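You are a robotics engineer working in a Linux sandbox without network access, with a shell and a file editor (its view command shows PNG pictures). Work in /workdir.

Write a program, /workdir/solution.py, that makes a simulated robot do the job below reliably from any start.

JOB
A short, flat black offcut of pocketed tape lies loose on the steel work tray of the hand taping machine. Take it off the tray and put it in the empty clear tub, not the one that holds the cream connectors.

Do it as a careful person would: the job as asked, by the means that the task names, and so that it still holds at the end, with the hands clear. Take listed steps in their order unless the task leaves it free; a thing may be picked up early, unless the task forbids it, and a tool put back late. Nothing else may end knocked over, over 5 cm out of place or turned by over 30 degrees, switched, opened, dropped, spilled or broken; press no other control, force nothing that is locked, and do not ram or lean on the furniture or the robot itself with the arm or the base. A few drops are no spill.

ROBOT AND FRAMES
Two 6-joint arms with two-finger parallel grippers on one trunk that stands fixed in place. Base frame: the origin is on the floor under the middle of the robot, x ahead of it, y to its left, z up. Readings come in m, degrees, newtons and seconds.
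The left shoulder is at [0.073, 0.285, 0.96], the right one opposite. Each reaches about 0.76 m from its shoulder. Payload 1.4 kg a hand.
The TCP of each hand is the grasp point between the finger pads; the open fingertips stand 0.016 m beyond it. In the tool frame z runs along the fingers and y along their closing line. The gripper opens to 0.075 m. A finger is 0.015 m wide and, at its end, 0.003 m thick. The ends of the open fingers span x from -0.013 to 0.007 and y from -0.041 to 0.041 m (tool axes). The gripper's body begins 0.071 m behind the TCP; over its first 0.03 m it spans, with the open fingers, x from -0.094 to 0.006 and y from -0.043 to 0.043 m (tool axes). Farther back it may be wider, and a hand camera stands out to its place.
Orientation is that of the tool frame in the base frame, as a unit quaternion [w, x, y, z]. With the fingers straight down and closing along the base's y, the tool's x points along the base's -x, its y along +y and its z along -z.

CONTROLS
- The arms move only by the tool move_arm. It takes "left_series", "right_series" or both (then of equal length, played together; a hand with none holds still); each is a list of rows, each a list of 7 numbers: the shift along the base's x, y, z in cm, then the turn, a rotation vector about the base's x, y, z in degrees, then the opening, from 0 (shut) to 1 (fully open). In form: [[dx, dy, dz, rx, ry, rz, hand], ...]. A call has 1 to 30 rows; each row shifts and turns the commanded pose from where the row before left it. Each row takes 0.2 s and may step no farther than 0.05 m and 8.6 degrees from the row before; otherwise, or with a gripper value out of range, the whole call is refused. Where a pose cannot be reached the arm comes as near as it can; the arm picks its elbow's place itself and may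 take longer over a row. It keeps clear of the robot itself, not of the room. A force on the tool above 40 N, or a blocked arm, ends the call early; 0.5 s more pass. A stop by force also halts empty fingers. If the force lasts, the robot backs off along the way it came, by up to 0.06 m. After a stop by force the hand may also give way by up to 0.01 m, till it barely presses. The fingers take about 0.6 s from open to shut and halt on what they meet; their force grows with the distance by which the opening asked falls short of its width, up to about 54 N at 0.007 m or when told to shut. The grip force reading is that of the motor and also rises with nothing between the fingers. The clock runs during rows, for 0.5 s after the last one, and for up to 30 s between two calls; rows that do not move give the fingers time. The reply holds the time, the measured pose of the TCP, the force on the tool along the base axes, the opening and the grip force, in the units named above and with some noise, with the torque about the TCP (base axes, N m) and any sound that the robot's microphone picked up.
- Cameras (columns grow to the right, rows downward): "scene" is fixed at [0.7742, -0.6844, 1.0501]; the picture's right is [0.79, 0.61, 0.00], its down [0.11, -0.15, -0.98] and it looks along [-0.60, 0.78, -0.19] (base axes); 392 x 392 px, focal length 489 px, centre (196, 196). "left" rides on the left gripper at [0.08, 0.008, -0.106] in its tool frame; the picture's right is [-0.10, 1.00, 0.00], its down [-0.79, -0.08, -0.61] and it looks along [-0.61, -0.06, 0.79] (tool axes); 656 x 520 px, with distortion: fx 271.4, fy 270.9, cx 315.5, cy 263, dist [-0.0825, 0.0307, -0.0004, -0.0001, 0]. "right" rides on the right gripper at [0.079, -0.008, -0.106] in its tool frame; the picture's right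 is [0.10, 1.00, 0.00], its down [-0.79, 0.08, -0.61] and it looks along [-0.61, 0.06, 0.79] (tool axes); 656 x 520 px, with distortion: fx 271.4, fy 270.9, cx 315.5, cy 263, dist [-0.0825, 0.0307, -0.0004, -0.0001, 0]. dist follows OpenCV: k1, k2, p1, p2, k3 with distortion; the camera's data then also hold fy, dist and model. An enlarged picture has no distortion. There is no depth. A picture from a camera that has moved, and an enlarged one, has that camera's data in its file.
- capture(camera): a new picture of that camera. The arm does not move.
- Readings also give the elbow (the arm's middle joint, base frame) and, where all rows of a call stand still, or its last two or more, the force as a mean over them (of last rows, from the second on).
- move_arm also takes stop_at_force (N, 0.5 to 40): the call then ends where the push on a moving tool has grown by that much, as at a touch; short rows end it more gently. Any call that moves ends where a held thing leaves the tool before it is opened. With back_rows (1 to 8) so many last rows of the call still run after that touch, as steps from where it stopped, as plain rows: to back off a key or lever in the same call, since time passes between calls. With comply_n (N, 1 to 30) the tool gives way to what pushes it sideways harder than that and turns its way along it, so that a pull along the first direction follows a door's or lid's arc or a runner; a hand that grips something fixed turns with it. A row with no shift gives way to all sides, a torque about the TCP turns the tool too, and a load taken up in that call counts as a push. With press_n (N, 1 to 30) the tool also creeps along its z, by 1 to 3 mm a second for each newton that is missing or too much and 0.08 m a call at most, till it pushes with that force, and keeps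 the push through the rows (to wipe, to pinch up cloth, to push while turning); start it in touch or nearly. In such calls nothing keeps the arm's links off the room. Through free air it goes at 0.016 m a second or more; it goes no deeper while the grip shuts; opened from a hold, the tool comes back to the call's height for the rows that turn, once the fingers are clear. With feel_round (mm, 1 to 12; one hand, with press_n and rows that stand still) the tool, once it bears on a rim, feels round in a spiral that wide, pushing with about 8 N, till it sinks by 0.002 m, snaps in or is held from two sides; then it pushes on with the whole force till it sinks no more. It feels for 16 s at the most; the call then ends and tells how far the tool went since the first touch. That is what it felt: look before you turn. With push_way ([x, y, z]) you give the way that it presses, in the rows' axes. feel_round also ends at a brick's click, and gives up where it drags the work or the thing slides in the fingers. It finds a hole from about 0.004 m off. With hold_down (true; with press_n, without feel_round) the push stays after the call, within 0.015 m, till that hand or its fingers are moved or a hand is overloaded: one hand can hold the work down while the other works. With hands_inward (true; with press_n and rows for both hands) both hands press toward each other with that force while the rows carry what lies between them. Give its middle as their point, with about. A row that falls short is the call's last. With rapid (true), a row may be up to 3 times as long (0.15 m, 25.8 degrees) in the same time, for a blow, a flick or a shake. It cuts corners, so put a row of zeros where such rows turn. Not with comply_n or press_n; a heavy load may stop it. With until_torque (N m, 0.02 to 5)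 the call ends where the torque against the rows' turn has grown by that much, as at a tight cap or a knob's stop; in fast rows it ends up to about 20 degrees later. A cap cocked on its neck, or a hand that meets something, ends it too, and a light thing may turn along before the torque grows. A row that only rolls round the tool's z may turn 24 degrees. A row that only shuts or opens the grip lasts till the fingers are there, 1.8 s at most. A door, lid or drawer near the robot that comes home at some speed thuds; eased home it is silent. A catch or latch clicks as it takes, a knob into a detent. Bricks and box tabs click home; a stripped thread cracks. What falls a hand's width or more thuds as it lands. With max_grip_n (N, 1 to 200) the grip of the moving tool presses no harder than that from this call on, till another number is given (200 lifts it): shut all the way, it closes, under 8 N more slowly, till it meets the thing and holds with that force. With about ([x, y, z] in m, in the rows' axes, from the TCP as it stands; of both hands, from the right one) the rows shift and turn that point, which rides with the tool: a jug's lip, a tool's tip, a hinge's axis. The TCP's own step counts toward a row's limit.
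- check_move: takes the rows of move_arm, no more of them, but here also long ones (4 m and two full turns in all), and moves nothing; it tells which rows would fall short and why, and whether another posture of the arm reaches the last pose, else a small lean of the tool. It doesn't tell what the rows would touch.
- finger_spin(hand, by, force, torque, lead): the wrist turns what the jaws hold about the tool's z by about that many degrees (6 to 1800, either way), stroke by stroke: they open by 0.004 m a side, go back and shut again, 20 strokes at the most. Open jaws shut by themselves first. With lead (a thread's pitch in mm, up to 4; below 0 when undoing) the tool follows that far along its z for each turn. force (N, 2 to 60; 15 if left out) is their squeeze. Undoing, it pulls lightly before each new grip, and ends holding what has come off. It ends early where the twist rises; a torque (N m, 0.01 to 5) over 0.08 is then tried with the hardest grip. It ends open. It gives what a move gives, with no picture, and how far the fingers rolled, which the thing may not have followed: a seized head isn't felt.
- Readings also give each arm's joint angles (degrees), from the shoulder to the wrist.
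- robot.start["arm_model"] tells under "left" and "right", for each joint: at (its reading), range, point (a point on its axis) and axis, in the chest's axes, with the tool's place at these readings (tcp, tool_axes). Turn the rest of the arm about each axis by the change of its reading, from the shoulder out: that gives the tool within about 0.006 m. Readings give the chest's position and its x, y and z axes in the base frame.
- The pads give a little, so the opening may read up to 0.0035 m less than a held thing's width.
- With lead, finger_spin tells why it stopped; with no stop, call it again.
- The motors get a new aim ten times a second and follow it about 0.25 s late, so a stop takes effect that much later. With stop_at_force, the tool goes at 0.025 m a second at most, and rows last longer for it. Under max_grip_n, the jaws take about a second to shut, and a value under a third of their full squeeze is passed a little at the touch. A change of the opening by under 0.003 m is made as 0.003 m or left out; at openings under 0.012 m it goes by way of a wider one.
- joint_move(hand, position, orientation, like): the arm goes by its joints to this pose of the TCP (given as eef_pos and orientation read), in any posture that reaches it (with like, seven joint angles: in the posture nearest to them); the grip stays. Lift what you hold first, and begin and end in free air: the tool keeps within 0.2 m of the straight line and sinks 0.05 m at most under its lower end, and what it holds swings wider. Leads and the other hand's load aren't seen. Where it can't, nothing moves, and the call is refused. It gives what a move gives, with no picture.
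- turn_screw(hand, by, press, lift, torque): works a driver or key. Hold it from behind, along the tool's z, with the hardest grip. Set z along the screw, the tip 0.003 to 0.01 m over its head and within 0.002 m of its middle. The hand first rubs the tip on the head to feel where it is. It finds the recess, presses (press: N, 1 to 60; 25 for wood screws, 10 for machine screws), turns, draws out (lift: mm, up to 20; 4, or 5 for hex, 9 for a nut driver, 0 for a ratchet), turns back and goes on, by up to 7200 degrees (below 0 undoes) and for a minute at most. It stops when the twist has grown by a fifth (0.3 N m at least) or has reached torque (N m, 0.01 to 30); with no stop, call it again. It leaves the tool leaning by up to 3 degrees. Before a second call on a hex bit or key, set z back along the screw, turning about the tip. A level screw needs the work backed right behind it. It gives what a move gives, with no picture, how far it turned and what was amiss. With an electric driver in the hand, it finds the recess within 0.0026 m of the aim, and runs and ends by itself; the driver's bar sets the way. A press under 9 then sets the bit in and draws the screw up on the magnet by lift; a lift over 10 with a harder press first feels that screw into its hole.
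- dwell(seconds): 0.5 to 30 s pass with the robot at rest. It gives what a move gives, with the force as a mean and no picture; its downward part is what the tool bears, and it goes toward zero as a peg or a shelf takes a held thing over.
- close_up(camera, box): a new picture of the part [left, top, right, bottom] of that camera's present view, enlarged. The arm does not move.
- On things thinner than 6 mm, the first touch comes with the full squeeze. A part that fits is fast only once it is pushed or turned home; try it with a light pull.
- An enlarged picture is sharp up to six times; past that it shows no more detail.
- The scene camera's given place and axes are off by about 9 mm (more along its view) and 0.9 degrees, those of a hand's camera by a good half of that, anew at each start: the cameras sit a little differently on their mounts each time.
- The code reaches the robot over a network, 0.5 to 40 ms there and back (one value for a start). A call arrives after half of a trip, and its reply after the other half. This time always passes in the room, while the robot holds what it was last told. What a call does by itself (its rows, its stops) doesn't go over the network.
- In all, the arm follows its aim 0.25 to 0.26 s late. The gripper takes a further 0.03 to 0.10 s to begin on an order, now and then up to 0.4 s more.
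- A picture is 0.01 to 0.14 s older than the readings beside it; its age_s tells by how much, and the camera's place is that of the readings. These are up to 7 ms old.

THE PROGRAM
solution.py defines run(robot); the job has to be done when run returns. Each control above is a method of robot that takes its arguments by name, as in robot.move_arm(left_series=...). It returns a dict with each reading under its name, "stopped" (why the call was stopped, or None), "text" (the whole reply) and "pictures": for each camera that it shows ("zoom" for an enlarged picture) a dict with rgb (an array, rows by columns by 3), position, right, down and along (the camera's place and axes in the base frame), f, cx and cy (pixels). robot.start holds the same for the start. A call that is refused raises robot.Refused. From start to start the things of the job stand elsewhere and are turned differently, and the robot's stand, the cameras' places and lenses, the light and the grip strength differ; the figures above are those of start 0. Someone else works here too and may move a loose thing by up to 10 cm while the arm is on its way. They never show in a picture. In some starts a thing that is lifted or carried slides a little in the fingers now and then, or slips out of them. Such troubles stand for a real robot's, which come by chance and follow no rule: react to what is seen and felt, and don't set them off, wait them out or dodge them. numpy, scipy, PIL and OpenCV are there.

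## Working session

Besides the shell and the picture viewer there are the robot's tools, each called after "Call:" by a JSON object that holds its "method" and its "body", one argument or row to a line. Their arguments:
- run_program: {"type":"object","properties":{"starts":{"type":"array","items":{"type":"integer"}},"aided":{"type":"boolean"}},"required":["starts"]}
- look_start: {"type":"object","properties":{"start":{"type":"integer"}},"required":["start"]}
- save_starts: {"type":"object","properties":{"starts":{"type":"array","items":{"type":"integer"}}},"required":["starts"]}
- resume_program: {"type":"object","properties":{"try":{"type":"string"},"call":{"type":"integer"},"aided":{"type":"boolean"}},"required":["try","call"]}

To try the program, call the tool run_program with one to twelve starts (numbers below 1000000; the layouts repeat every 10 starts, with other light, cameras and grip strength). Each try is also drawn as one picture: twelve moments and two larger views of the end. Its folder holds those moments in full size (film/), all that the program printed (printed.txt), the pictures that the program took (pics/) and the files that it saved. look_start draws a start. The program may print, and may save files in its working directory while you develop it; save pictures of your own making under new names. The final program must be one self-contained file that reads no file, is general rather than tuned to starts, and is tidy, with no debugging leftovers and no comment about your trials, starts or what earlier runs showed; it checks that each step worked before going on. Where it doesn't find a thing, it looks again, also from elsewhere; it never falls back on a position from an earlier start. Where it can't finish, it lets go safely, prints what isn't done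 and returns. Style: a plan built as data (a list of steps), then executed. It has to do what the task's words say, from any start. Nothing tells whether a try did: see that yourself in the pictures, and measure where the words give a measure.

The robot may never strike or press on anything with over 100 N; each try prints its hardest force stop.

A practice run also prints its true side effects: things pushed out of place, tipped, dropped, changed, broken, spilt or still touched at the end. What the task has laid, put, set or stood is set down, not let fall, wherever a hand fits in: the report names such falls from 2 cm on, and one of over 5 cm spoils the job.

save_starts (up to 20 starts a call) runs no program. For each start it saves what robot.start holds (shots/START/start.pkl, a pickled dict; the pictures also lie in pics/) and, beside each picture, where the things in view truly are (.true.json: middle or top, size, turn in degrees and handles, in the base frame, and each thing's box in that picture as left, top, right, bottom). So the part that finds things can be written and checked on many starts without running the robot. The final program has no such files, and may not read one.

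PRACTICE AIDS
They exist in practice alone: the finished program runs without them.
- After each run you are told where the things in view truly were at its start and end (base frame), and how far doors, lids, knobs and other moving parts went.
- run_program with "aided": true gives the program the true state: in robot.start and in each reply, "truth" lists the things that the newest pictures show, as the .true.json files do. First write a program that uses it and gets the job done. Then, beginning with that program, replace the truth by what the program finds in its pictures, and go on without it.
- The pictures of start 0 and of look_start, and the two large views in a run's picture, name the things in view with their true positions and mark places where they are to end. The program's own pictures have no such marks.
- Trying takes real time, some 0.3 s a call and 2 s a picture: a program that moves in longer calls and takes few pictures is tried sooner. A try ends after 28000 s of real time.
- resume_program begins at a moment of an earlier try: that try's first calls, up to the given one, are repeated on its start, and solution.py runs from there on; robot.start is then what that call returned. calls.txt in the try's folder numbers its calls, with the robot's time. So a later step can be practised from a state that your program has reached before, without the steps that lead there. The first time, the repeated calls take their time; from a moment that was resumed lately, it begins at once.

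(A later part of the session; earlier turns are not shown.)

```bash
cd /workdir && ls && cat build.sh && cat dev/v.sh && wc -l src/*.py && cat src/e_steps.py
```

```text
a.txt
b.txt
build.sh
dev
m_left.png
m_right.png
m_scene.png
pics
runs
shots
solution.py
src
src_v1
src_v2
src_v3
start0
t.png
t2.png
tab.py
#!/bin/sh
cd /workdir
python3 - "$1" <<'P'
import glob,sys,ast
parts=[open(f).read().strip('\n') for f in sorted(glob.glob('src/*.py'))]
if sys.argv[1]=='dev': parts.append(open('dev/wrap.py').read().strip('\n'))
s='\n\n\n'.join(parts)+'\n'; ast.parse(s); open('solution.py','w').write(s)
P
wc -l solution.py
#!/bin/sh
# compact log: v.sh RUN [from-pattern] [n]
sed -n "/${2:-==}/,\$p" $(ls runs/$1/log.txt runs/$1/printed.txt 2>/dev/null | head -1) | grep -vE 'find_tub|^ +pic|^ *$' | sed -E "s/array\(//g; s/np\.(float64|True_|False_)/\1/g; s/ \([0-9.]+s\)//; s/true tilt/tt/; s/[']//g; s/  +/ /g; s/\[ /[/g; s/\]\)/]/g; s/ w [0-9.]+ [0-9.]+//" | cut -c1-170 | head -${3:-60}
  181 src/a_base.py
  373 src/b_vision.py
  168 src/c_arm.py
  120 src/d_plan.py
  448 src/e_steps.py
 1290 total


# ---------------------------------------------------------------- the steps

class Job:
    """What the steps know and hand on to each other."""

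    def __init__(self, robot):
        self.hand, self.spare_hand = Hand(robot, "right"), Hand(robot, "left")
        self.room = None
        self.tape = None        # the offcut's pose where it lies
        self.hold = None        # the tool's pose in the offcut's frame
        self.grasp = None       # the tool's pose where it took the offcut
        self.placing = None     # the corner of the tub and the roll to go in with
        self.tries = 0          # how often it was brought over the tub in this hold
        self.seatings = 0       # how often it was slid into a corner
        self.tub_confirmed = self.held = self.over_floor = self.done = False

    @property
    def carried(self):
        """The offcut's pose while it is held."""
        return self.hand.pose @ inverse(self.hold)

    @property
    def points(self):
        """Points on the gripper and on what it holds, in the tool frame."""
        skin = self.hand.skin(max(self.hand.opening, self.hand.asked_opening))
        return np.vstack([skin, carry(inverse(self.hold), TAPE_POINTS)]) if self.held else skin

    def pose_at(self, stage):
        return self.room.tub @ tape_in_tub(*self.placing, stage) @ self.hold


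def travel(job, goal):
    """Take the working hand to the goal along an arch that keeps clear of everything."""
    hand, points = job.hand, job.points
    path = hand.joint_path(goal)
    arch = np.sqrt(np.abs(np.sin(np.linspace(0, np.pi, len(path)))))
    best, most = path, -np.inf
    for bump in sorted(itertools.product((0, -0.025), (0, 0.025), (0, 0.02, 0.04, 0.07)), key=np.linalg.norm):
        way = np.array([shifted(pose, share * np.array(bump)) for pose, share in zip(path, arch)])
        free = min(job.room.clearance(way[1:-1], points).min() / 0.022,
                   hand.solve(way[1:-1])[1].min() / (4 * DEG), 1)
        if free > most + 0.1:
            best, most = way, free
        if most > 0.9:
            break
    hand.follow(best[1:], 0.025)


def rise(job, height):
    """Take the working hand up till it and its load are that high over the tray."""
    hand = job.hand
    lift = job.room.tray[2, 3] + height - carry(hand.pose, job.points)[:, 2].min()
    if lift > 0.005:
        ways = [shifted(hand.pose, (-back * lift, 0, lift)) for back in (0, 0.15, 0.3, 0.5)]
        slack = np.minimum(hand.solve(ways)[1], 4 * DEG)
        hand.reach(ways[slack.argmax()], 0.008, stride=0.012)


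def lookout(hand, position, yaw):
    """A pose with the fingers down, leaning away from the shoulder as far as the reach needs."""
    outward = unit((position - hand.arm.points[0]) * (1, 1, 0))
    upright = frame(turn([0, 0, np.pi + yaw]) @ TOOL_DOWN, position)
    poses = [turned(upright, turn(np.cross(outward, (0, 0, lean * DEG)))) for lean in range(0, 45, 3)]
    return poses[np.minimum(hand.solve(poses)[1], 8 * DEG).argmax()]


def tub_outline(tub, shape, margin):
    return carry(tub, box_points([*(-shape.rim - margin), 0], [*(shape.rim + margin), shape.height], 1.0))


def tape_outline(tape, margin):
    return carry(tape, box_points(-TAPE_HALF - margin, TAPE_HALF + margin, 1.0))


def settled(tape):
    """The offcut's pose without the slight tilts that come from measuring."""
    yaw, pitch, roll = Rotation.from_matrix(tape[:3, :3]).as_euler("ZYX")
    return frame(yaw_pitch_roll(yaw, pitch * (abs(pitch) > 5 * DEG), roll * (abs(roll) > 10 * DEG)), tape[:3, 3])


def upright(tub):
    """A tub's pose without the tilt that comes from measuring; the middle of its rim stays."""
    up = np.array([0, 0, EMPTY_TUB.height])
    return frame(turn([0, 0, np.arctan2(tub[1, 0], tub[0, 0])]), carry(tub, up) - up)


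def end_heights(tub, tape):
    """How high the middles of the offcut's two ends lie over the tub's foot, the lower one first."""
    return np.sort(carry(inverse(tub) @ tape, np.outer((-1, 1), TAPE_HALF * (1, 0, 0)))[:, 2])


def lies_in(job, tape):
    """Whether the offcut is inside the tub; after the last seating one end may rest on the rim."""
    allowance = 0.015 * (job.seatings >= MOST_SEATINGS)
    outside = wall_distance(EMPTY_TUB, carry(inverse(job.room.tub) @ tape, TAPE_CORNERS)).max()
    low, high = end_heights(job.room.tub, tape)
    return outside < 0.008 + allowance and low < 0.03 and high < EMPTY_TUB.height + allowance


def find_machine(job):
    """Place the machine by its green button."""
    hands = (job.hand, job.spare_hand)
    views = [hand.view(hand.wide_picture) for hand in hands]
    for shift in ((0, 0, 0), (-0.04, -0.04, 0.02), (0.10, 0, 0)):
        if any(shift):
            job.hand.reach(shifted(job.hand.pose, shift), 0.02, stride=0.025)
            views = [hand.look() for hand in hands]
        for view in views:
            button = find_button(view)
            if button is not None:
                job.room = Room(fit_machine(view, button))
                return
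    raise Setback("the taping machine was not found")


def park_spare_hand(job):
    hand = job.spare_hand
    hand.follow(hand.joint_path(lookout(hand, np.array(PARKING), 0))[1:], 0.03)
    if np.linalg.norm(hand.pose[:3, 3] - PARKING) > 0.05:
        raise Setback("the left hand is still in the way")


def find_tubs(job, wide, close):
    """Look for the tub with the connectors and for the empty one, as far as they are not known."""
    room, yaws = job.room, np.arange(0, 180, 4) * DEG
    cream = cream_spots(wide, shifted(room.tray, (0, 0, 0.015)), TRAY_HALF - 0.02)
    if room.connector_tub is None and len(cream) > 30:
        middle = frame(position=np.r_[np.median(cream, axis=0)[:2], room.tray[2, 3]])
        room.connector_tub = upright(find_tub(wide, CONNECTOR_TUB, middle, (0.03, 0.04), yaws).pose)

    def masked(view):
        if job.tape is not None:
            view.hide(tape_outline(job.tape, 0), 0.002)
        if room.connector_tub is not None:
            view.hide(tub_outline(room.connector_tub, CONNECTOR_TUB, 0), 0.001)
        return view

    if room.tub is None:
        rough = upright(find_tub(masked(close), EMPTY_TUB, room.tray, TRAY_HALF - 0.04, yaws).pose)
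        tub = fit_tub(masked(job.hand.look(tub_outline(rough, EMPTY_TUB, 0.015))), EMPTY_TUB, rough)
        on_tray = abs(tub.pose[2, 3] - room.tray[2, 3]) < 0.015
        empty = np.sum(wall_distance(EMPTY_TUB, carry(inverse(tub.pose), cream)) < 0) < 10
        if tub.score > 0.42 and tub.seen > 0.5 and on_tray and empty:
            room.tub = upright(tub.pose)


def survey(job):
    """Find the offcut and the tubs, from one place after another till they are seen."""
    hand, room, last_tub = job.hand, job.room, job.room.tub
    job.tape, hand.asked_opening, hand.level = None, FULL_OPENING, hand.first_level
    for number, (place, yaw) in enumerate(LOOKOUTS):
        travel(job, lookout(hand, room.button + place, yaw * DEG))
        if number == 0:
            room.tub = room.connector_tub = None
        wide = hand.look()
        hand.locate_camera(wide)
        room.button = fit_machine(wide, room.button)
        ahead = frame(position=np.r_[room.tray[0, 3], hand.pose[1, 3], room.tray[2, 3]])
        close = hand.look(plane_grid(ahead, (TRAY_HALF[0] + 0.02, 0.16), 0.02).reshape(-1, 3))
        for view in (close, wide):
            if job.tape is None:
                fit = find_tape(view, shifted(room.tray, (0, 0, 0.02)), TRAY_HALF + 0.03)
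                job.tape = fit and settled(fit.pose)
        find_tubs(job, wide, close)
        if job.tape is not None and room.tub is not None:
            job.tub_confirmed = last_tub is not None and apart(last_tub, room.tub)[0] < 0.015
            job.done = lies_in(job, job.tape)
            return
    raise Setback("the offcut was not found" if job.tape is None else "the empty tub was not found")


def see_tape_again(job):
    """Measure the lying offcut afresh from close by."""
    view = job.hand.look(np.vstack([tape_outline(job.tape, 0.015), carry(job.hand.pose, fingertips(job.hand))]))
    job.hand.locate_camera(view)
    fit = find_tape(view, job.tape, (0.11, 0.05))
    if fit is None:
        raise Setback("the offcut is no longer where it was")
    tape = like(settled(fit.pose), job.tape)
    distance, angle = apart(tape, job.tape)
    if distance > 0.03 or angle > 15 * DEG:
        raise Setback("the offcut has moved")
    job.tape = tape


def fingertips(hand):
    side = hand.opening / 2 + 0.015
    return box_points((-0.03, -side, -0.005), (0.012, side, 0.018), 1.0)


def choose_hold(job):
    job.hold = best_hold(job.hand, job.room, job.tape)
    job.hand.asked_opening = PICK_OPENING


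def approach(job):
    """Go to hover over the offcut; unless two surveys agree on the tub, see that it has stayed."""
    travel(job, shifted(job.tape @ job.hold, (0, 0, HOVER)))
    if not job.tub_confirmed:
        fit = search_tub(job, job.hand.look(), job.tape, 0.11)
        if fit is not None and apart(fit, job.room.tub)[0] > 0.025:
            raise Setback("the tub has moved")


def line_up(job):
    """Bring the fingers just over their place at the offcut, steering by the hand's camera."""
    hand = job.hand
    for height in (0.035, 0.02, 0.014, 0.012):
        see_tape_again(job)
        miss = carry(inverse(job.tape), carry(hand.pose, TIP)) - carry(job.hold, TIP)
        if abs(miss[0]) < 0.005 and abs(miss[1]) < 0.003 and miss[2] < 0.026:
            return
        hand.reach(shifted(job.tape @ job.hold, (0, 0, height)), 0.003)
    if abs(miss[1]) > 0.006:
        raise Setback("the fingers did not come over the offcut")


def check_grip(job):
    if not 0.016 < job.hand.opening < 0.029:
        raise Setback("the offcut is not between the fingers")


def grip(job):
    """Set the fingertips lightly on the tray on both sides of the offcut, and shut them."""
    hand = job.hand
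    grasp = job.tape @ job.hold
    hand.follow([shifted(grasp, (0, 0, -0.006))], 0.004)
    if hand.pose[2, 3] > grasp[2, 3] - 0.001:
        hand.follow([shifted(grasp, (0, 0, -0.003))], 0.004)
    job.grasp, job.held, job.tries = hand.pose, True, 0
    job.tape = like(job.tape, grasp)
    job.hold = inverse(job.tape) @ grasp
    hand.set_opening(0)
    check_grip(job)


def see_hold(job, view):
    """Measure how the offcut sits in the fingers; its pockets look alike, so the last measure counts much."""
    check_grip(job)
    fit = find_tape(view, job.carried, (0.11, 0.03), advantage=0.1)
    if fit is None or apart(fit.pose, job.carried)[0] > 0.035:
        raise Setback("the offcut is not seen in the fingers")
    tape = like(fit.pose, job.carried)
    across = view.tool[:3, 1] * np.sign(view.tool[:3, 1] @ tape[:3, 1])
    normal = unit(np.cross(tape[:3, 0], across))
    tape[:3, 1:3] = np.c_[np.cross(normal, tape[:3, 0]), normal]
    job.hold = inverse(tape) @ view.tool


def lift(job):
    rise(job, EMPTY_TUB.height + 0.015)
    see_hold(job, job.hand.look(tape_outline(job.carried, 0.015)))


def choose_placing(job):
    best = best_placing(job.hand, job.room, job.hold, -0.3)
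    if best is None:
        raise Setback("the offcut cannot go into the tub the way it is held")
    job.placing = best[1:]


def sighting_poses(job):
    """Poses near the offcut's way in from which the hand's camera sees the tub well, the best first."""
    hand, room, points = job.hand, job.room, job.points
    lines = rectangle_edges((0, 0, 0), EMPTY_TUB.rim, 0, 1, piece=0.02)
    marks = carry(room.tub, [[edge.start + (0, 0, z) for edge in lines] for z in (0, EMPTY_TUB.height)])
    rated = []
    for slope, back, up in itertools.product((SLOPE, 0), (-0.03, 0, 0.03, 0.06, 0.09), (0, 0.03)):
        tape = room.tub @ tape_in_tub(*job.placing, ABOVE, slope)
        tape = shifted(tape, back * unit(tape[:3, 0] * (1, 1, 0)) + (0, 0, up))
        pose = tape @ job.hold
        view = View(hand.wide_picture, pose @ hand.camera, pose, hand.opening)
        view.hide(carry(tape, TAPE_CORNERS), 0.001)
        room.hide_walls(view)
        steepness = unit(view.camera[:3, 3] - marks[1].mean(0))[2]
        sight = view.sample(marks)[1].mean() * min(steepness / 0.6, 1) ** 0.5
        free = min(ease(hand, room, [pose], points) - 0.8, 0)
        rated.append((sight + 2 * free + 0.15 * slope - 0.5 * (abs(back) + up), pose))
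    rated.sort(key=lambda pair: -pair[0])
    return [pose for score, pose in rated if score > rated[0][0] - 0.35]


def search_tub(job, view, tape, search):
    """The tub's pose, up to search from its known place, in a picture that also shows the offcut; or None."""
    view.hide(tape_outline(tape, 0), 0.001)
    job.room.hide_walls(view)
    fit = find_tub(view, EMPTY_TUB, job.room.tub, (search, search), np.arange(-9, 10, 3) * DEG)
    return fit.pose if fit.score > 0.4 and fit.seen > 0.3 else None


def see_tub(job, view, tape, search):
    tub = search_tub(job, view, tape, search)
    if tub is None:
        raise Setback("the tub is no longer where it was")
    return tub


def look_into_tub(job):
    """A picture of the tub and the held offcut; the hold is measured in it."""
    view = job.hand.look(np.vstack([tape_outline(job.carried, 0.01), tub_outline(job.room.tub, EMPTY_TUB, 0.02)]))
    see_hold(job, view)
    return view


def sight_tub(job):
    """Carry the offcut to the tub, and measure the two in one picture."""
    room = job.room
    check_grip(job)
    job.tries += 1
    if job.tries > 4:
        raise Setback("the offcut does not go into the tub in this hold")
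    misses = 0
    for _ in range(4):
        choose_placing(job)
        poses = sighting_poses(job)
        travel(job, poses[3 * misses % len(poses)])
        tub = search_tub(job, look_into_tub(job), job.carried, 0.11)
        if tub is None:
            misses += 1
            continue
        expected, room.tub = room.tub, job.hand.level_by(tub)
        distance, angle = apart(room.tub, expected)
        if distance < 0.025 and angle < 8 * DEG:
            return
    raise Setback("the tub was not seen twice in the same place")


def lower(job):
    """Take the low end down inside the tub, and measure the tub once more from there."""
    hand, room = job.hand, job.room
    travel(job, job.pose_at(ABOVE))
    if np.linalg.norm((hand.pose - job.pose_at(ABOVE))[:2, 3]) > 0.005:
        hand.reach(job.pose_at(ABOVE), 0.005, tries=2)
    hand.reach(job.pose_at(INSIDE), 0.008, stride=0.006, tries=2)
    view = look_into_tub(job)
    room.tub = between(room.tub, upright(see_tub(job, view, job.carried, 0.004)), 0.5)
    if end_heights(room.tub, job.carried)[0] > EMPTY_TUB.height + 0.003:
        raise Setback("the offcut's low end did not go into the tub")
    job.over_floor = True


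def seat(job):
    """Slide the low end down into the corner till the other end is under the rim."""
    job.seatings += 1
    for stage in SEATING:
        job.hand.reach(job.pose_at(stage), 0.003, stride=0.005, tries=1)
    look_into_tub(job)
    low, high = end_heights(job.room.tub, job.carried)
    if low > 0.025 or (high > EMPTY_TUB.height - 0.001 and job.seatings < MOST_SEATINGS):
        raise Setback("the offcut did not go under the rim")


def release(job):
    """Open just enough to free the offcut, and draw the fingers out of the tub."""
    job.tape = job.room.tub @ tape_in_tub(job.placing[0], 0, RESTING)
    job.hand.set_opening(RELEASE_OPENING)
    job.held = job.over_floor = False
    rise(job, EMPTY_TUB.height + 0.04)


def check(job):
    """See that the offcut lies in the tub, and take the hand well away."""
    hand, room = job.hand, job.room
    view = hand.look(tub_outline(room.tub, EMPTY_TUB, 0.02))
    tape = find_tape(view, job.tape, (0.11, 0.05))
    if tape is None:
        raise Setback("the offcut is not seen in the tub")
    room.tub = upright(see_tub(job, view, tape.pose, 0.015))
    if not lies_in(job, tape.pose):
        raise Setback("the offcut is not seen wholly in the tub")
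    place, yaw = LOOKOUTS[0]
    travel(job, lookout(hand, room.button + place, yaw * DEG))
    job.done = True


def draw_clear(job):
    """Slide a hemmed-in offcut along the tray under the shut fingertips, to where it can be gripped."""
    hand = job.hand
    job.hold, shift = best_drag(hand, job.room, job.tape)
    hand.set_opening(0)
    try:
        approach(job)
        line_up(job)
        hand.follow([job.tape @ job.hold], 0.004)
        rows = [np.zeros(6)] * 6 + [np.r_[100 * shift, 0, 0, 0] / 10] * 10 + [np.zeros(6)] * 2
        hand.send(rows, press_n=DRAG_FORCE, push_way=[0, 0, -1])
    finally:
        let_go(job)


def back_out(job):
    """Take the hand up out of the tub, keeping its hold."""
    rise(job, EMPTY_TUB.height + 0.015)
    job.over_floor = False


def let_go(job):
    """Set down whatever is held, and take the hand up clear of the tray."""
    hand = job.hand
    if job.held and hand.opening > 0.003 and not job.over_floor:
        with contextlib.suppress(Setback, hand.robot.Refused):
            rise(job, EMPTY_TUB.height + 0.015)
            travel(job, shifted(job.grasp, (0, 0, HOVER)))
            hand.reach(job.grasp, 0.003)
    if job.held:
        job.held = job.over_floor = False
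        hand.set_opening(RELEASE_OPENING)
    if job.room is not None:
        rise(job, EMPTY_TUB.height + 0.04)


# Each step checks its own outcome. After a setback its recovery runs, and the plan goes on from back_to.
Step = namedtuple("Step", "name action recovery back_to")
PLAN = [
    Step("find the machine", find_machine, let_go, "find the machine"),
    Step("park the left hand", park_spare_hand, let_go, "park the left hand"),
    Step("survey the tray", survey, let_go, "survey the tray"),
    Step("choose a hold", choose_hold, draw_clear, "survey the tray"),
    Step("approach the offcut", approach, let_go, "survey the tray"),
    Step("line up over the offcut", line_up, let_go, "survey the tray"),
    Step("grip the offcut", grip, let_go, "survey the tray"),
    Step("lift the offcut", lift, let_go, "survey the tray"),
    Step("carry it to the empty tub", sight_tub, let_go, "survey the tray"),
    Step("lower one end into the tub", lower, back_out, "carry it to the empty tub"),
    Step("seat it under the rim", seat, back_out, "carry it to the empty tub"),
    Step("release it", release, let_go, "survey the tray"),
    Step("check that it lies in the tub", check, let_go, "survey the tray"),
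]


def run(robot):
    job, names = Job(robot), [step.name for step in PLAN]
    index = setbacks = 0
    while not job.done and setbacks < MOST_SETBACKS:
        step = PLAN[index]
        try:
            step.action(job)
            index += 1
        except (Setback, robot.Refused) as trouble:
            print(f"Setback in '{step.name}': {trouble}")
            index, setbacks = names.index(step.back_to), setbacks + 1
            recovery = step.recovery if setbacks < MOST_SETBACKS else let_go
            with contextlib.suppress(Setback, robot.Refused):
                recovery(job)
    print("Done: the offcut lies in the empty tub." if job.done else
          "Not done: the offcut is not seen to lie in the empty tub.")
```

```bash
cd /workdir && cat src/a_base.py src/b_vision.py
```

```text
"""Take the tape offcut off the steel tray and put it in the empty clear tub.

The offcut is as long as the tub and the tub narrows downward, so the offcut
goes in sloping: one end is set on the floor in a corner, and the other end is
laid against the opposite corner, below the rim.

Poses are 4 x 4 matrices in the base frame. Lengths are in metres.
"""
import contextlib
import copy
import itertools
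from collections import namedtuple

import cv2
import numpy as np
from scipy import ndimage
from scipy.optimize import least_squares
from scipy.spatial.transform import Rotation

DEG = np.pi / 180

# The offcut: x along it, z out of the face that shows the pockets.
TAPE_HALF = np.array([0.080, 0.012, 0.003])
POCKET_HALF = (0.0041, 0.0055)
POCKET_XS = (np.arange(10) - 4.5) * 0.016

# The tubs: origin in the middle of the foot, x along the long side; rim and foot are outer half sizes.
TubShape = namedtuple("TubShape", "rim foot height")
EMPTY_TUB = TubShape(np.array([0.080, 0.055]), np.array([0.074, 0.049]), 0.060)
CONNECTOR_TUB = TubShape(np.array([0.100, 0.0675]), np.array([0.0955, 0.063]), 0.045)
TUB_WALL = 0.003
TUB_FLOOR = 0.004
RIM_ROUNDING = 0.0115
FOOT_ROUNDING = 0.008
TUB_CORNERS = np.array([(1, 1), (-1, 1), (-1, -1), (1, -1)])

# The offcut slides into the tub along a straight line that ends just beyond a corner, so that
# its low end bears on both walls when its high end passes the rim.
SLANT = 27.5 * DEG    # to the tub's long side
SLOPE = 16 * DEG
Stage = namedtuple("Stage", "gap height")    # of the low end, to the corner and over the floor
ABOVE = Stage(0.008, 0.075)
INSIDE = Stage(0.002, 0.040)
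SEATING = [Stage(-0.0015, 0.024), Stage(-0.004, 0.012), Stage(-0.0055, 0.002), Stage(-0.0055, -0.005)]
SEATED = Stage(-0.001, -0.005)
RESTING = Stage(-0.004, -0.002)
MOST_SEATINGS = 3     # each one nudges the tub

# The machine, as (lower corner, upper corner), from the top of its green button.
BUTTON_HEIGHT = 0.722
BUTTON_RADIUS = 0.013
TRAY = np.array([[0.140, -0.157, -0.006], [0.400, 0.440, 0.014]])
TRAY_HALF = np.ptp(TRAY, axis=0)[:2] / 2
MACHINE_PARTS = np.array([
    [[0.400, -0.160, 0.0], [0.404, 0.370, 0.135]],      # back wall of the tray
    [[0.240, -0.160, 0.0], [0.404, -0.156, 0.135]],     # side wall of the tray
    [[0.040, -0.160, 0.0], [0.120, 0.800, 0.040]],      # tape track
    [[0.120, 0.150, 0.0], [0.142, 0.195, 0.045]],       # sensor beside the track
    [[0.150, -0.800, -0.2], [0.280, -0.225, 0.200]],    # carrier reel
])

# Places to look from: the tool's position from the button, and its yaw in degrees.
LOOKOUTS = [((0.19, 0.00, 0.23), 0), ((0.19, 0.15, 0.23), 0), ((0.24, -0.03, 0.21), -70),
            ((0.22, 0.12, 0.21), 60), ((0.12, -0.05, 0.25), 0), ((0.24, 0.10, 0.21), -60)]
PARKING = (0.22, 0.25, 1.0)
MOST_SETBACKS = 14

GRIP_FORCE = 20
TOUCH_FORCE = 9
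DRAG_FORCE = 1
DRAG_LENGTH = 0.04
HOVER = 0.07
HAND_ROOM = 0.014
JOINT_ROOM = 10 * DEG
TIP = np.array([0.0005, 0.0, 0.016])
FULL_OPENING = 0.075
PICK_OPENING = 0.044
RELEASE_OPENING = 0.034
TOOL_DOWN = np.diag([1.0, -1.0, -1.0])
JOINT_LAG = np.array([0.15, 0.55, 0.28, 0.12, 0.28, 0.12]) * DEG    # how far friction keeps each joint behind


class Setback(Exception):
    """A step did not work."""


# ---------------------------------------------------------------- geometry

def turn(vector):
    return cv2.Rodrigues(np.asarray(vector, float))[0]


def turn_vector(rotation):
    return Rotation.from_matrix(rotation).as_rotvec()


def yaw_pitch_roll(yaw, pitch=0.0, roll=0.0):
    return turn([0, 0, yaw]) @ turn([0, pitch, 0]) @ turn([roll, 0, 0])


def frame(rotation=np.eye(3), position=(0, 0, 0)):
    pose = np.eye(4)
    pose[:3, :3], pose[:3, 3] = rotation, position
    return pose


def inverse(pose):
    return frame(pose[:3, :3].T, -pose[:3, :3].T @ pose[:3, 3])


def carry(pose, points):
    return np.asarray(points, float) @ pose[:3, :3].T + pose[:3, 3]


def shifted(pose, shift):
    return frame(pose[:3, :3], pose[:3, 3] + shift)


def turned(pose, rotation):
    """The pose turned about its own origin; the rotation is in base axes."""
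    return frame(rotation @ pose[:3, :3], pose[:3, 3])


def between(start, end, share):
    twist = turn_vector(end[:3, :3] @ start[:3, :3].T)
    return shifted(turned(start, turn(share * twist)), share * (end - start)[:3, 3])


def apart(a, b):
    """Distance and angle between two poses."""
    return np.linalg.norm((a - b)[:3, 3]), np.linalg.norm(turn_vector(a[:3, :3] @ b[:3, :3].T))


def unit(vectors):
    return vectors / np.linalg.norm(vectors, axis=-1, keepdims=True)


def box_points(low, high, step):
    axes = [np.linspace(a, b, int(np.ceil(abs(b - a) / step)) + 1) for a, b in zip(low, high)]
    return np.array(list(itertools.product(*axes)))


def box_distance(points, middle, half):
    """Signed distance from a box, in two or three dimensions."""
    over = np.abs(points - middle) - half
    return np.linalg.norm(np.maximum(over, 0), axis=-1) + np.minimum(over.max(-1), 0)


def like(pose, other):
    """The pose of a thing with two equal ends, with its x pointing as the other's does."""
    return pose if pose[:3, 0] @ other[:3, 0] >= 0 else pose @ frame(turn([0, 0, np.pi]))


TAPE_CORNERS = box_points(-TAPE_HALF, TAPE_HALF, 1.0)
TAPE_POINTS = box_points(-TAPE_HALF, TAPE_HALF, 0.008)


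def gripper_parts(opening):
    """Convex pieces that make up the gripper, as their corners in the tool frame."""
    sections = [(0.016, -0.005, 0.003), (-0.009, -0.030, 0.008), (-0.034, -0.058, 0.018),
                (-0.045, -0.094, 0.024), (-0.061, -0.094, 0.024)]    # z, heel's x, thickness
    parts = []
    for side in (-1, 1):
        rings = [[(x, side * (opening / 2 + y), z) for x in (heel, 0.007) for y in (0, thick)]
                 for z, heel, thick in sections]
        parts += [np.array(a + b) for a, b in zip(rings, rings[1:])]
    parts.append(box_points((-0.094, -0.043, -0.055), (0.007, 0.043, -0.101), 1.0))
    parts.append(box_points((-0.095, -0.030, -0.101), (-0.014, 0.030, -0.170), 1.0))
    return parts


def gripper_points(opening, camera):
    """Points on the gripper's skin, in the tool frame; camera is its camera's place."""
    points = [box_points(camera - (0.018, 0.015, 0.025), camera + (0.022, 0.015, 0.012), 0.012)]
    for part in gripper_parts(opening):
        for i, j in itertools.combinations(range(8), 2):
            if i ^ j in (1, 2, 4):
                count = int(np.linalg.norm(part[i] - part[j]) / 0.004) + 2
                points.append(np.linspace(part[i], part[j], count))
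    return np.vstack(points)


# ---------------------------------------------------------------- pictures

def camera_pose(picture):
    axes = np.array([picture["right"], picture["down"], picture["along"]], float).T
    return frame(Rotation.from_matrix(axes).as_matrix(), picture["position"])


class View:
    """A hand camera's picture, with the best known poses of the camera and the tool."""

    def __init__(self, picture, camera, tool, opening):
        self.rgb = np.asarray(picture["rgb"], np.uint8)
        self.grey = cv2.cvtColor(self.rgb, cv2.COLOR_RGB2GRAY).astype(np.float32)
        self.lens = np.array([[picture["f"], 0, picture["cx"] - 0.5],
                              [0, picture.get("fy", picture["f"]), picture["cy"] - 0.5],
                              [0, 0, 1]])
        self.dist = np.array(picture.get("dist", np.zeros(5)), float)
        self.tool, self.opening = tool, opening
        self.place(camera)

    def place(self, camera):
        self.camera, self.hidden = camera, np.zeros(self.grey.shape, np.uint8)
        for part in gripper_parts(self.opening):
            self.hide(carry(self.tool, part), 0.001)

    def project(self, points):
        local = carry(inverse(self.camera), points)
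        flat = np.clip(local[..., :2] / np.maximum(local[..., 2:], 1e-3), -3, 3)
        r2 = (flat ** 2).sum(-1, keepdims=True)
        flat = flat * (1 + r2 * (self.dist[0] + r2 * self.dist[1]))
        return flat * self.lens[[0, 1], [0, 1]] + self.lens[:2, 2]

    def rays(self, pixels):
        flat = cv2.undistortPoints(np.asarray(pixels, float).reshape(-1, 1, 2), self.lens, self.dist)
        return unit(np.c_[flat[:, 0], np.ones(len(flat))] @ self.camera[:3, :3].T)

    def hide(self, corners, margin):
        """Leave out what lies behind a convex thing."""
        grown = (corners[:, None] + box_points([-margin] * 3, [margin] * 3, 1.0)).reshape(-1, 3)
        cv2.fillConvexPoly(self.hidden, cv2.convexHull(self.project(grown).astype(np.int32)), 1)

    def sample(self, points, image=None):
        """The picture's values at a 2-D array of points, and which of them can be seen."""
        pixels = self.project(points).astype(np.float32)
        values = cv2.remap(self.grey if image is None else image, pixels, None, cv2.INTER_LINEAR,
                           borderMode=cv2.BORDER_REPLICATE)
        return values, cv2.remap(self.hidden, pixels, None, cv2.INTER_NEAREST, borderValue=1) == 0

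    def smoothed(self, pose, size):
        """The grey picture without the detail that is finer than size at the pose."""
        pixels = size * self.lens[0, 0] / np.linalg.norm((pose - self.camera)[:3, 3])
        return cv2.GaussianBlur(self.grey, (0, 0), max(pixels, 0.3))


def plane_grid(plane, half, step):
    x, y = np.meshgrid(*[np.arange(-h, h + step / 2, step) for h in half], indexing="ij")
    return carry(plane, np.stack([x, y, 0 * x], -1))


def levelling_turn(view, limit):
    """The turn that lines the picture's straight edges up with the room's three axes."""
    ends = cv2.createLineSegmentDetector().detect(view.grey.astype(np.uint8))[0].reshape(-1, 2, 2)
    length = np.linalg.norm(ends[:, 0] - ends[:, 1], axis=1)
    column, row = ends.mean(1).astype(int).T
    near_gripper = cv2.dilate(view.hidden, np.ones((25, 25), np.uint8))
    keep = (length > 14) & (near_gripper[row, column] == 0)
    normals = unit(np.cross(view.rays(ends[keep, 0]), view.rays(ends[keep, 1])))
    weight = np.minimum(length[keep], 120) / 50

    def misses(vector):
        return np.abs(normals @ turn(vector).T).min(1)

    def support(vector):
        return weight @ np.exp(-(misses(vector) / DEG) ** 2) * (1 - 0.1 * (vector @ vector) / limit ** 2)

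    best = max(box_points([-limit] * 3, [limit] * 3, DEG), key=support)
    for scale in (DEG, DEG / 2):
        best = least_squares(lambda v: misses(v) * np.sqrt(weight), best, loss="arctan", f_scale=scale).x
    return turn(best)


# An edge of a model. Seen from the model's +z, its left side is the brighter (shade 1) or the darker
# one (-1), or it is just a fine line (0); no other line runs beside it on its left (bare 1) or right (-1).
Edge = namedtuple("Edge", "start end shade weight bare", defaults=[0])
Fit = namedtuple("Fit", "pose score seen")


def edge_answers(view, image, edges, pose, span):
    """Sideways offsets up to span; how strongly each edge shows at each, from 0 to 1; which edges
    are in sight; and how far a small shift and turn of the pose moves each of them sideways."""
    step, margin = 0.00025, 18
    count = round(span / step) + margin
    offsets = np.arange(-count, count + 1) * step
    start, end = carry(pose, [e.start for e in edges]), carry(pose, [e.end for e in edges])
    middle = (start + end) / 2
    left = unit(np.cross(view.camera[:3, 3] - middle, end - start))
    points = np.linspace(start, end, 12, axis=1)[:, :, None] + offsets[:, None] * left[:, None, None]
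    values, seen = view.sample(points.reshape(-1, len(offsets), 3), image)
    profile = np.log(values + 25).reshape(points.shape[:3]).mean(1)
    profile -= profile[:, count:count + 1]
    seen = ndimage.minimum_filter1d(seen.reshape(points.shape[:3]).all(1), 9, axis=1)
    pixel = np.linalg.norm(middle - view.camera[:3, 3], axis=1).mean() / view.lens[0, 0]
    blur = max(0.0005, 0.6 * pixel) / step
    slope, bend = (ndimage.gaussian_filter1d(profile, blur, order=n, mode="nearest") * blur ** n for n in (1, 2))
    shade, bare = np.array([(e.shade, e.bare) for e in edges]).T[..., None]
    strength = np.where(shade == 0, np.hypot(slope, 1.5 * bend) / 0.022, np.maximum(slope * shade, 0) / 0.08)
    answers = seen * strength / (1 + strength)
    cells = np.arange(margin, len(offsets) - margin)
    beside = np.take_along_axis(ndimage.maximum_filter1d(answers, 11, axis=1), cells + 13 * bare, 1)
    answers = np.maximum(answers[:, cells] - 0.7 * abs(bare) * beside, 0)
    return offsets[cells], answers, seen[:, count], np.c_[left, np.cross(middle - pose[:3, 3], left)]


def fit_edges(view, edges, guess, shift_spread, turn_spread, reaches):
    """Move a model from the guessed pose till its edges lie on the picture's edges."""
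    pose, image = guess, view.smoothed(guess, 0.0002)
    weight = np.array([e.weight for e in edges], float)
    trust = np.eye(6) / shift_spread ** 2
    trust[3:, 3:] = guess[:3, :3] / np.square(turn_spread) @ guess[:3, :3].T
    for reach in reaches:
        offsets, answers, seen, moves = edge_answers(view, image, edges, pose, 3 * reach + 0.002)
        so_far = np.r_[(pose - guess)[:3, 3], turn_vector(pose[:3, :3] @ guess[:3, :3].T)]
        step = np.zeros(6)
        for _ in range(8):
            near = np.exp(-0.5 * ((offsets - (moves @ step)[:, None]) / reach) ** 2)
            pull = answers ** 3 * near
            target = (pull @ offsets) / (pull.sum(1) + 1e-12)
            sure = weight * seen * (answers * near).max(1) / reach ** 2
            step = np.linalg.solve((moves.T * sure) @ moves + trust, moves.T @ (sure * target) - trust @ so_far)
        pose = shifted(turned(pose, turn(step[3:])), step[:3])
    offsets, answers, seen, _ = edge_answers(view, image, edges, pose, 0.004)
    standing_out = answers[:, np.abs(offsets) < 0.0006].max(1) - np.percentile(answers, 25, axis=1)
    weight_seen = weight * seen
    return Fit(pose, weight_seen @ standing_out / max(weight_seen.sum(), 1e-9), weight_seen.sum() / weight.sum())


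def line_edges(start, end, shade, weight, piece):
    stops = np.linspace(start, end, int(np.linalg.norm(end - start) / piece) + 2)
    return [Edge(a, b, shade, weight) for a, b in zip(stops, stops[1:])]


def rectangle_edges(middle, half, shade, weight, piece=1.0, round_corner=0.0):
    """The edges of a level rectangle, with its inside on their left."""
    corners = [np.add(middle, (a * half[0], b * half[1], 0)) for a, b in ((1, 1), (-1, 1), (-1, -1), (1, -1))]
    edges = []
    for a, b in zip(corners, corners[1:] + corners[:1]):
        trim = unit(b - a) * round_corner
        edges += line_edges(a + trim, b - trim, shade, weight, piece)
    return edges


# ---------------------------------------------------------------- finding things

def find_button(view):
    """The top of the machine's round green button, or None."""
    red, green, blue = np.moveaxis(cv2.GaussianBlur(view.rgb, (0, 0), 1).astype(float), -1, 0)
    is_green = (green > 1.15 * red + 5) & (green > 1.05 * blue + 5) & (green > 70)
    eye = view.camera[:3, 3]
    found = []
    for outline in cv2.findContours(is_green.astype(np.uint8), cv2.RETR_LIST, cv2.CHAIN_APPROX_NONE)[0]:
        rays = view.rays(outline)
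        if len(rays) < 30 or rays[:, 2].max() > -0.5:
            continue
        ring = eye + rays * (BUTTON_HEIGHT - eye[2]) / rays[:, 2:]
        middle = (ring.min(0) + ring.max(0)) / 2
        radii = np.linalg.norm(ring - middle, axis=1)
        around, _ = view.sample(middle + 2.2 * (ring - middle)[None])
        misfit = abs(radii.mean() / BUTTON_RADIUS - 1) + 2 * radii.std() / radii.mean()
        if misfit < 0.6 and np.median(around) > 120:
            found.append((misfit, middle))
    return min(found, key=lambda f: f[0])[1] if found else None


def fit_machine(view, button):
    """The button's place that best puts the tray's edges and walls on the picture's lines."""
    (front, side, _), (back, _, floor) = TRAY
    wall_front, (_, wall_end, top), ridge = MACHINE_PARTS[1, 0, 0], MACHINE_PARTS[0, 1], back + 0.002
    middle = np.array([(front + back) / 2, 0, floor])
    outline = np.array([(front, 0.2, floor), (front, side, floor), (wall_front, side, floor),
                        (wall_front, side, top), (ridge, side, top), (ridge, wall_end, top),
                        (back, wall_end, floor), (back, side, floor), (wall_front, side, floor)]) - middle
    edges = [edge for a, b in zip(outline, outline[1:]) for edge in line_edges(a, b, 0, 1, 0.03)]
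    fit = fit_edges(view, edges, frame(position=button + middle), 0.008, 0.5 * DEG, (0.01, 0.006, 0.004, 0.002))
    return fit.pose[:3, 3] - middle if fit.score > 0.2 and fit.seen > 0.25 else button


def finger_edges(opening):
    """The outline of the two fingertips as their camera sees it, in the tool frame."""
    edges = []
    for side in (-1, 1):
        outline = [(-0.025, 0.0, -0.004), (-0.015, 0.0, 0.006), (-0.005, 0.0, 0.016), (0.006, 0.0005, 0.016),
                   (0.006, 0.0025, 0.016), (0.006, 0.003, 0.014), (0.006, 0.005, 0.004), (0.006, 0.007, -0.006)]
        points = [np.array([x, side * (opening / 2 + y), z]) for x, y, z in outline]
        edges += [Edge(points[i], points[i + 1], side, 4 if i == 3 else 1) for i in (0, 1, 3, 5, 6)]
    return edges


POCKET_EDGES = [edge for x in POCKET_XS for edge in rectangle_edges(
    (x, 0, TAPE_HALF[2]), POCKET_HALF, 1, 1.0, round_corner=0.001)]


def faces(edge, eye):
    """Whether the side under an outline's edge is turned toward the eye, and by how much."""
    return (eye - edge.start) @ unit(np.cross(edge.end - edge.start, (0, 0, 1)))


def tape_edges(eye):
    """The offcut's outline as seen from eye, and its pockets; its ends count most."""
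    edges = []
    for edge in rectangle_edges((0, 0, TAPE_HALF[2]), TAPE_HALF, -1, 0.7, piece=0.017, round_corner=0.001):
        drop = np.array([0, 0, 2 * TAPE_HALF[2] * (faces(edge, eye) > 0)])
        is_end = edge.start[0] == edge.end[0]
        edges.append(Edge(edge.start - drop, edge.end - drop, edge.shade, 1.5 if is_end else edge.weight))
    return edges + POCKET_EDGES


def fit_tape(view, guess, reaches=(0.0015, 0.001, 0.0006, 0.0006)):
    edges = tape_edges(carry(inverse(guess), view.camera[:3, 3]))
    return fit_edges(view, edges, guess, 0.01, np.array([1.5, 10, 10]) * DEG, reaches)


def likeliest(fits, expected, advantage=0.03):
    """The fit with the most evidence; one at the expected place has an advantage."""
    return max(fits, key=lambda fit: fit.score * fit.seen ** 0.4
               - advantage * min(apart(fit.pose, expected)[0] / 0.02, 1))


def pocket_rows(view, plane, half):
    """Rows of evenly spaced light spots near a plane, as (spot numbers, points), best first."""
    grid = plane_grid(plane, half, 0.001)
    grey, seen = view.sample(grid, view.smoothed(plane, 0.0005))
    shade = ndimage.gaussian_filter(np.log(grey + 25), 2.8)
    xx, yy = ndimage.correlate1d(shade, [1, -2, 1], 0), ndimage.correlate1d(shade, [1, -2, 1], 1)
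    xy = np.gradient(np.gradient(shade, axis=0), axis=1)
    spot = -((xx + yy) / 2 + np.hypot((xx - yy) / 2, xy)) * 2.8 ** 2 * seen
    peaks = np.argwhere((spot == ndimage.maximum_filter(spot, 9)) & (spot > 0.015))
    strength, spots = spot[tuple(peaks.T)], grid[tuple(peaks.T)]
    gaps = np.linalg.norm(spots[:, None] - spots, axis=2)
    rows = []
    for first, second in np.argwhere((gaps > 0.011) & (gaps < 0.026)):
        row, stride, number = {0: first, 1: second}, spots[second] - spots[first], 1
        while number < len(POCKET_XS) - 1 and number - max(row) < 3:
            number += 1
            last = max(row)
            misses = np.linalg.norm(spots - spots[row[last]] - stride * (number - last), axis=1)
            if misses.min() < 0.2 * np.linalg.norm(stride):
                row[number] = misses.argmin()
                stride = (stride + (spots[row[number]] - spots[row[last]]) / (number - last)) / 2
        if len(row) >= 4:
            rows.append(row)
    rows.sort(key=lambda row: -np.sqrt(strength[list(row.values())]).sum())
    taken, chosen = set(), []
    for row in rows:
        if len(taken & set(row.values())) < 2:
            taken |= set(row.values())
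            chosen.append((np.array(list(row)), spots[list(row.values())]))
    return chosen[:4]


def pose_from_pockets(view, plane, xs, spots):
    """The offcut's pose that puts the pockets at xs on the lines of sight to the spots."""
    eye, normal = view.camera[:3, 3], plane[:3, 2]
    sights, along = unit(spots - eye), unit(spots[-1] - spots[0])
    flat = frame(np.c_[along, np.cross(normal, along), normal], spots.mean(0) - along * xs.mean())
    pockets = np.c_[xs, 0 * xs, 0 * xs + TAPE_HALF[2]]

    def pose(change):
        return flat @ frame(yaw_pitch_roll(change[3], change[4]), change[:3])

    def misses(change):
        off = np.cross(carry(pose(change), pockets) - eye, sights).ravel()
        return np.r_[off / 0.0007, change[2] / 0.03, change[4] / (15 * DEG)]

    return pose(least_squares(misses, np.zeros(5), loss="soft_l1").x)


def find_tape(view, plane, half, advantage=0.03):
    """The offcut near a rectangle of a plane, whose middle is where it is most expected, or None."""
    fits = [fit_tape(view, plane), fit_tape(view, plane, (0.003, 0.002, 0.0012, 0.0008, 0.0006))]
    for numbers, spots in pocket_rows(view, plane, half):
        first = (len(POCKET_XS) - 1 - numbers.max()) // 2
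        fits.append(fit_tape(view, pose_from_pockets(view, plane, POCKET_XS[first + numbers], spots)))
    fits = [fit for fit in fits if np.all(np.abs(carry(inverse(plane), fit.pose[:3, 3])) < (*half, 0.05))]
    if not fits:
        return None
    rough, pitch = likeliest(fits, plane, advantage).pose, POCKET_XS[1] - POCKET_XS[0]
    fits = [fit_tape(view, rough @ frame(position=(n * pitch, 0, 0))) for n in range(-3, 4)]
    best = likeliest(fits, plane, advantage)
    return best if best.score > 0.3 and best.seen > 0.35 else None


def cream_spots(view, plane, half):
    """Points of a plane at which the picture shows the connectors' cream and gold."""
    grid = plane_grid(plane, half, 0.002)
    rgb, seen = view.sample(grid, cv2.GaussianBlur(view.rgb, (0, 0), 1.5))
    red, green, blue = np.moveaxis(np.log(rgb + 15.0), -1, 0)
    yellow = (red + green) / 2 - blue
    cream = seen & (yellow > np.median(yellow[seen]) + 0.2) & (red - green < 0.3) if seen.any() else seen
    return grid[ndimage.binary_opening(cream, np.ones((3, 3)))]


def rounded_ring(half, radius, height):
    """Points round a level rectangle with round corners."""
    angles = (2 * np.arange(4)[:, None] + np.arange(3)) * 45 * DEG
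    ring = (TUB_CORNERS * (half - radius))[:, None] + radius * np.stack([np.cos(angles), np.sin(angles)], -1)
    return np.c_[ring.reshape(-1, 2), np.full(angles.size, height)]


def ring_edges(ring, bare):
    edges = [edge for a, b in zip(ring, np.roll(ring, -1, 0)) for edge in line_edges(a, b, 0, 1, 0.014)]
    return [e._replace(bare=bare, weight=max(np.linalg.norm(e.end - e.start) / 0.014, 0.5)) for e in edges]


def tub_edges(shape, eye):
    """The lines that a clear tub shows to a camera at eye: its outline, and the inside of its near rim."""
    shell = np.vstack([rounded_ring(shape.rim, RIM_ROUNDING, shape.height),
                       rounded_ring(shape.foot, FOOT_ROUNDING, 0)])
    flat = (shell - eye)[:, :2] / (eye[2] - shell[:, 2:])
    outline = shell[cv2.convexHull(flat.astype(np.float32), returnPoints=False)[:, 0]]
    inside = ring_edges(rounded_ring(shape.rim - TUB_WALL, RIM_ROUNDING - TUB_WALL, shape.height), 1)
    return ring_edges(outline, -1) + [e for e in inside if faces(e, eye) > 0.004 + 0.09 * (eye[2] - shape.height)]


def tub_guesses(view, shape, ground, half, yaws):
    """Poses on a rectangle of the ground plane at which a tub's rim and foot meet lines."""
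    step = 0.0015
    image = view.smoothed(ground, 0.0005)
    span = np.array(half) + 0.11
    layers = []
    for height, size, weight in ((shape.height, shape.rim - 0.0005, 1.0), (0.002, shape.foot - 0.002, 0.4)):
        grey, seen = view.sample(plane_grid(ground @ frame(position=(0, 0, height)), span, step / 2), image)
        shade = ndimage.gaussian_filter(np.log(grey + 25), 1.0)
        dx, dy = np.gradient(shade)
        moments = [ndimage.gaussian_filter(m, 1.5)[::2, ::2] for m in (dx * dx, dx * dy, dy * dy)]
        layers.append((moments, ndimage.minimum_filter(seen, 7)[::2, ::2], size, weight))
    centres = plane_grid(np.eye(4), span, step / 2)[::2, ::2]
    outside = np.any(np.abs(centres[..., :2]) > half, -1)
    guesses = []
    for yaw in yaws:
        total = 0
        for (xx, xy, yy), seen, size, weight in layers:
            for axis in (0, 1):
                c, s = np.cos(yaw + axis * np.pi / 2), np.sin(yaw + axis * np.pi / 2)
                across, along = c * c * xx + 2 * c * s * xy + s * s * yy, s * s * xx - 2 * c * s * xy + c * c * yy
                strength = np.sqrt(np.maximum(across - 2 * along, 0)) / 0.006
                line = np.where(seen, strength / (1 + strength), 0.2).astype(np.float32)
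                run = np.linspace(-1, 1, 24) * (size[1 - axis] - 0.011)
                for side in (-1, 1):
                    cells = np.rint((side * size[axis] * np.array([c, s]) + np.outer(run, [-s, c])) / step)
                    mean = sum(np.roll(line, -cell, (0, 1)) for cell in cells.astype(int)) / len(run)
                    total = total + weight * np.log(mean + 0.15)
        total[outside] = -np.inf
        for _ in range(2):
            cell = np.unravel_index(total.argmax(), total.shape)
            guesses.append((total[cell], ground @ frame(turn([0, 0, yaw]), centres[cell])))
            total[np.linalg.norm(centres - centres[cell], axis=-1) < 0.02] = -np.inf
    chosen = []
    for _, pose in sorted(guesses, key=lambda guess: -guess[0]):
        if all(np.any(np.array(apart(like(pose, other), other)) > (0.008, 5 * DEG)) for other in chosen):
            chosen.append(pose)
    return chosen


def fit_tub(view, shape, guess, reaches=(0.005, 0.003, 0.002, 0.0012, 0.0008)):
    edges = tub_edges(shape, carry(inverse(guess), view.camera[:3, 3]))
    return fit_edges(view, edges, guess, 0.006, np.array([1.4, 1.4, 3]) * DEG, reaches)


def find_tub(view, shape, ground, half, yaws):
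    """The best fit of a tub on a rectangle of the ground plane, whose middle is where it is most expected."""
    guesses = [ground] + tub_guesses(view, shape, ground, half, yaws)[:8]
    return likeliest([fit_tub(view, shape, guess) for guess in guesses], ground)
```

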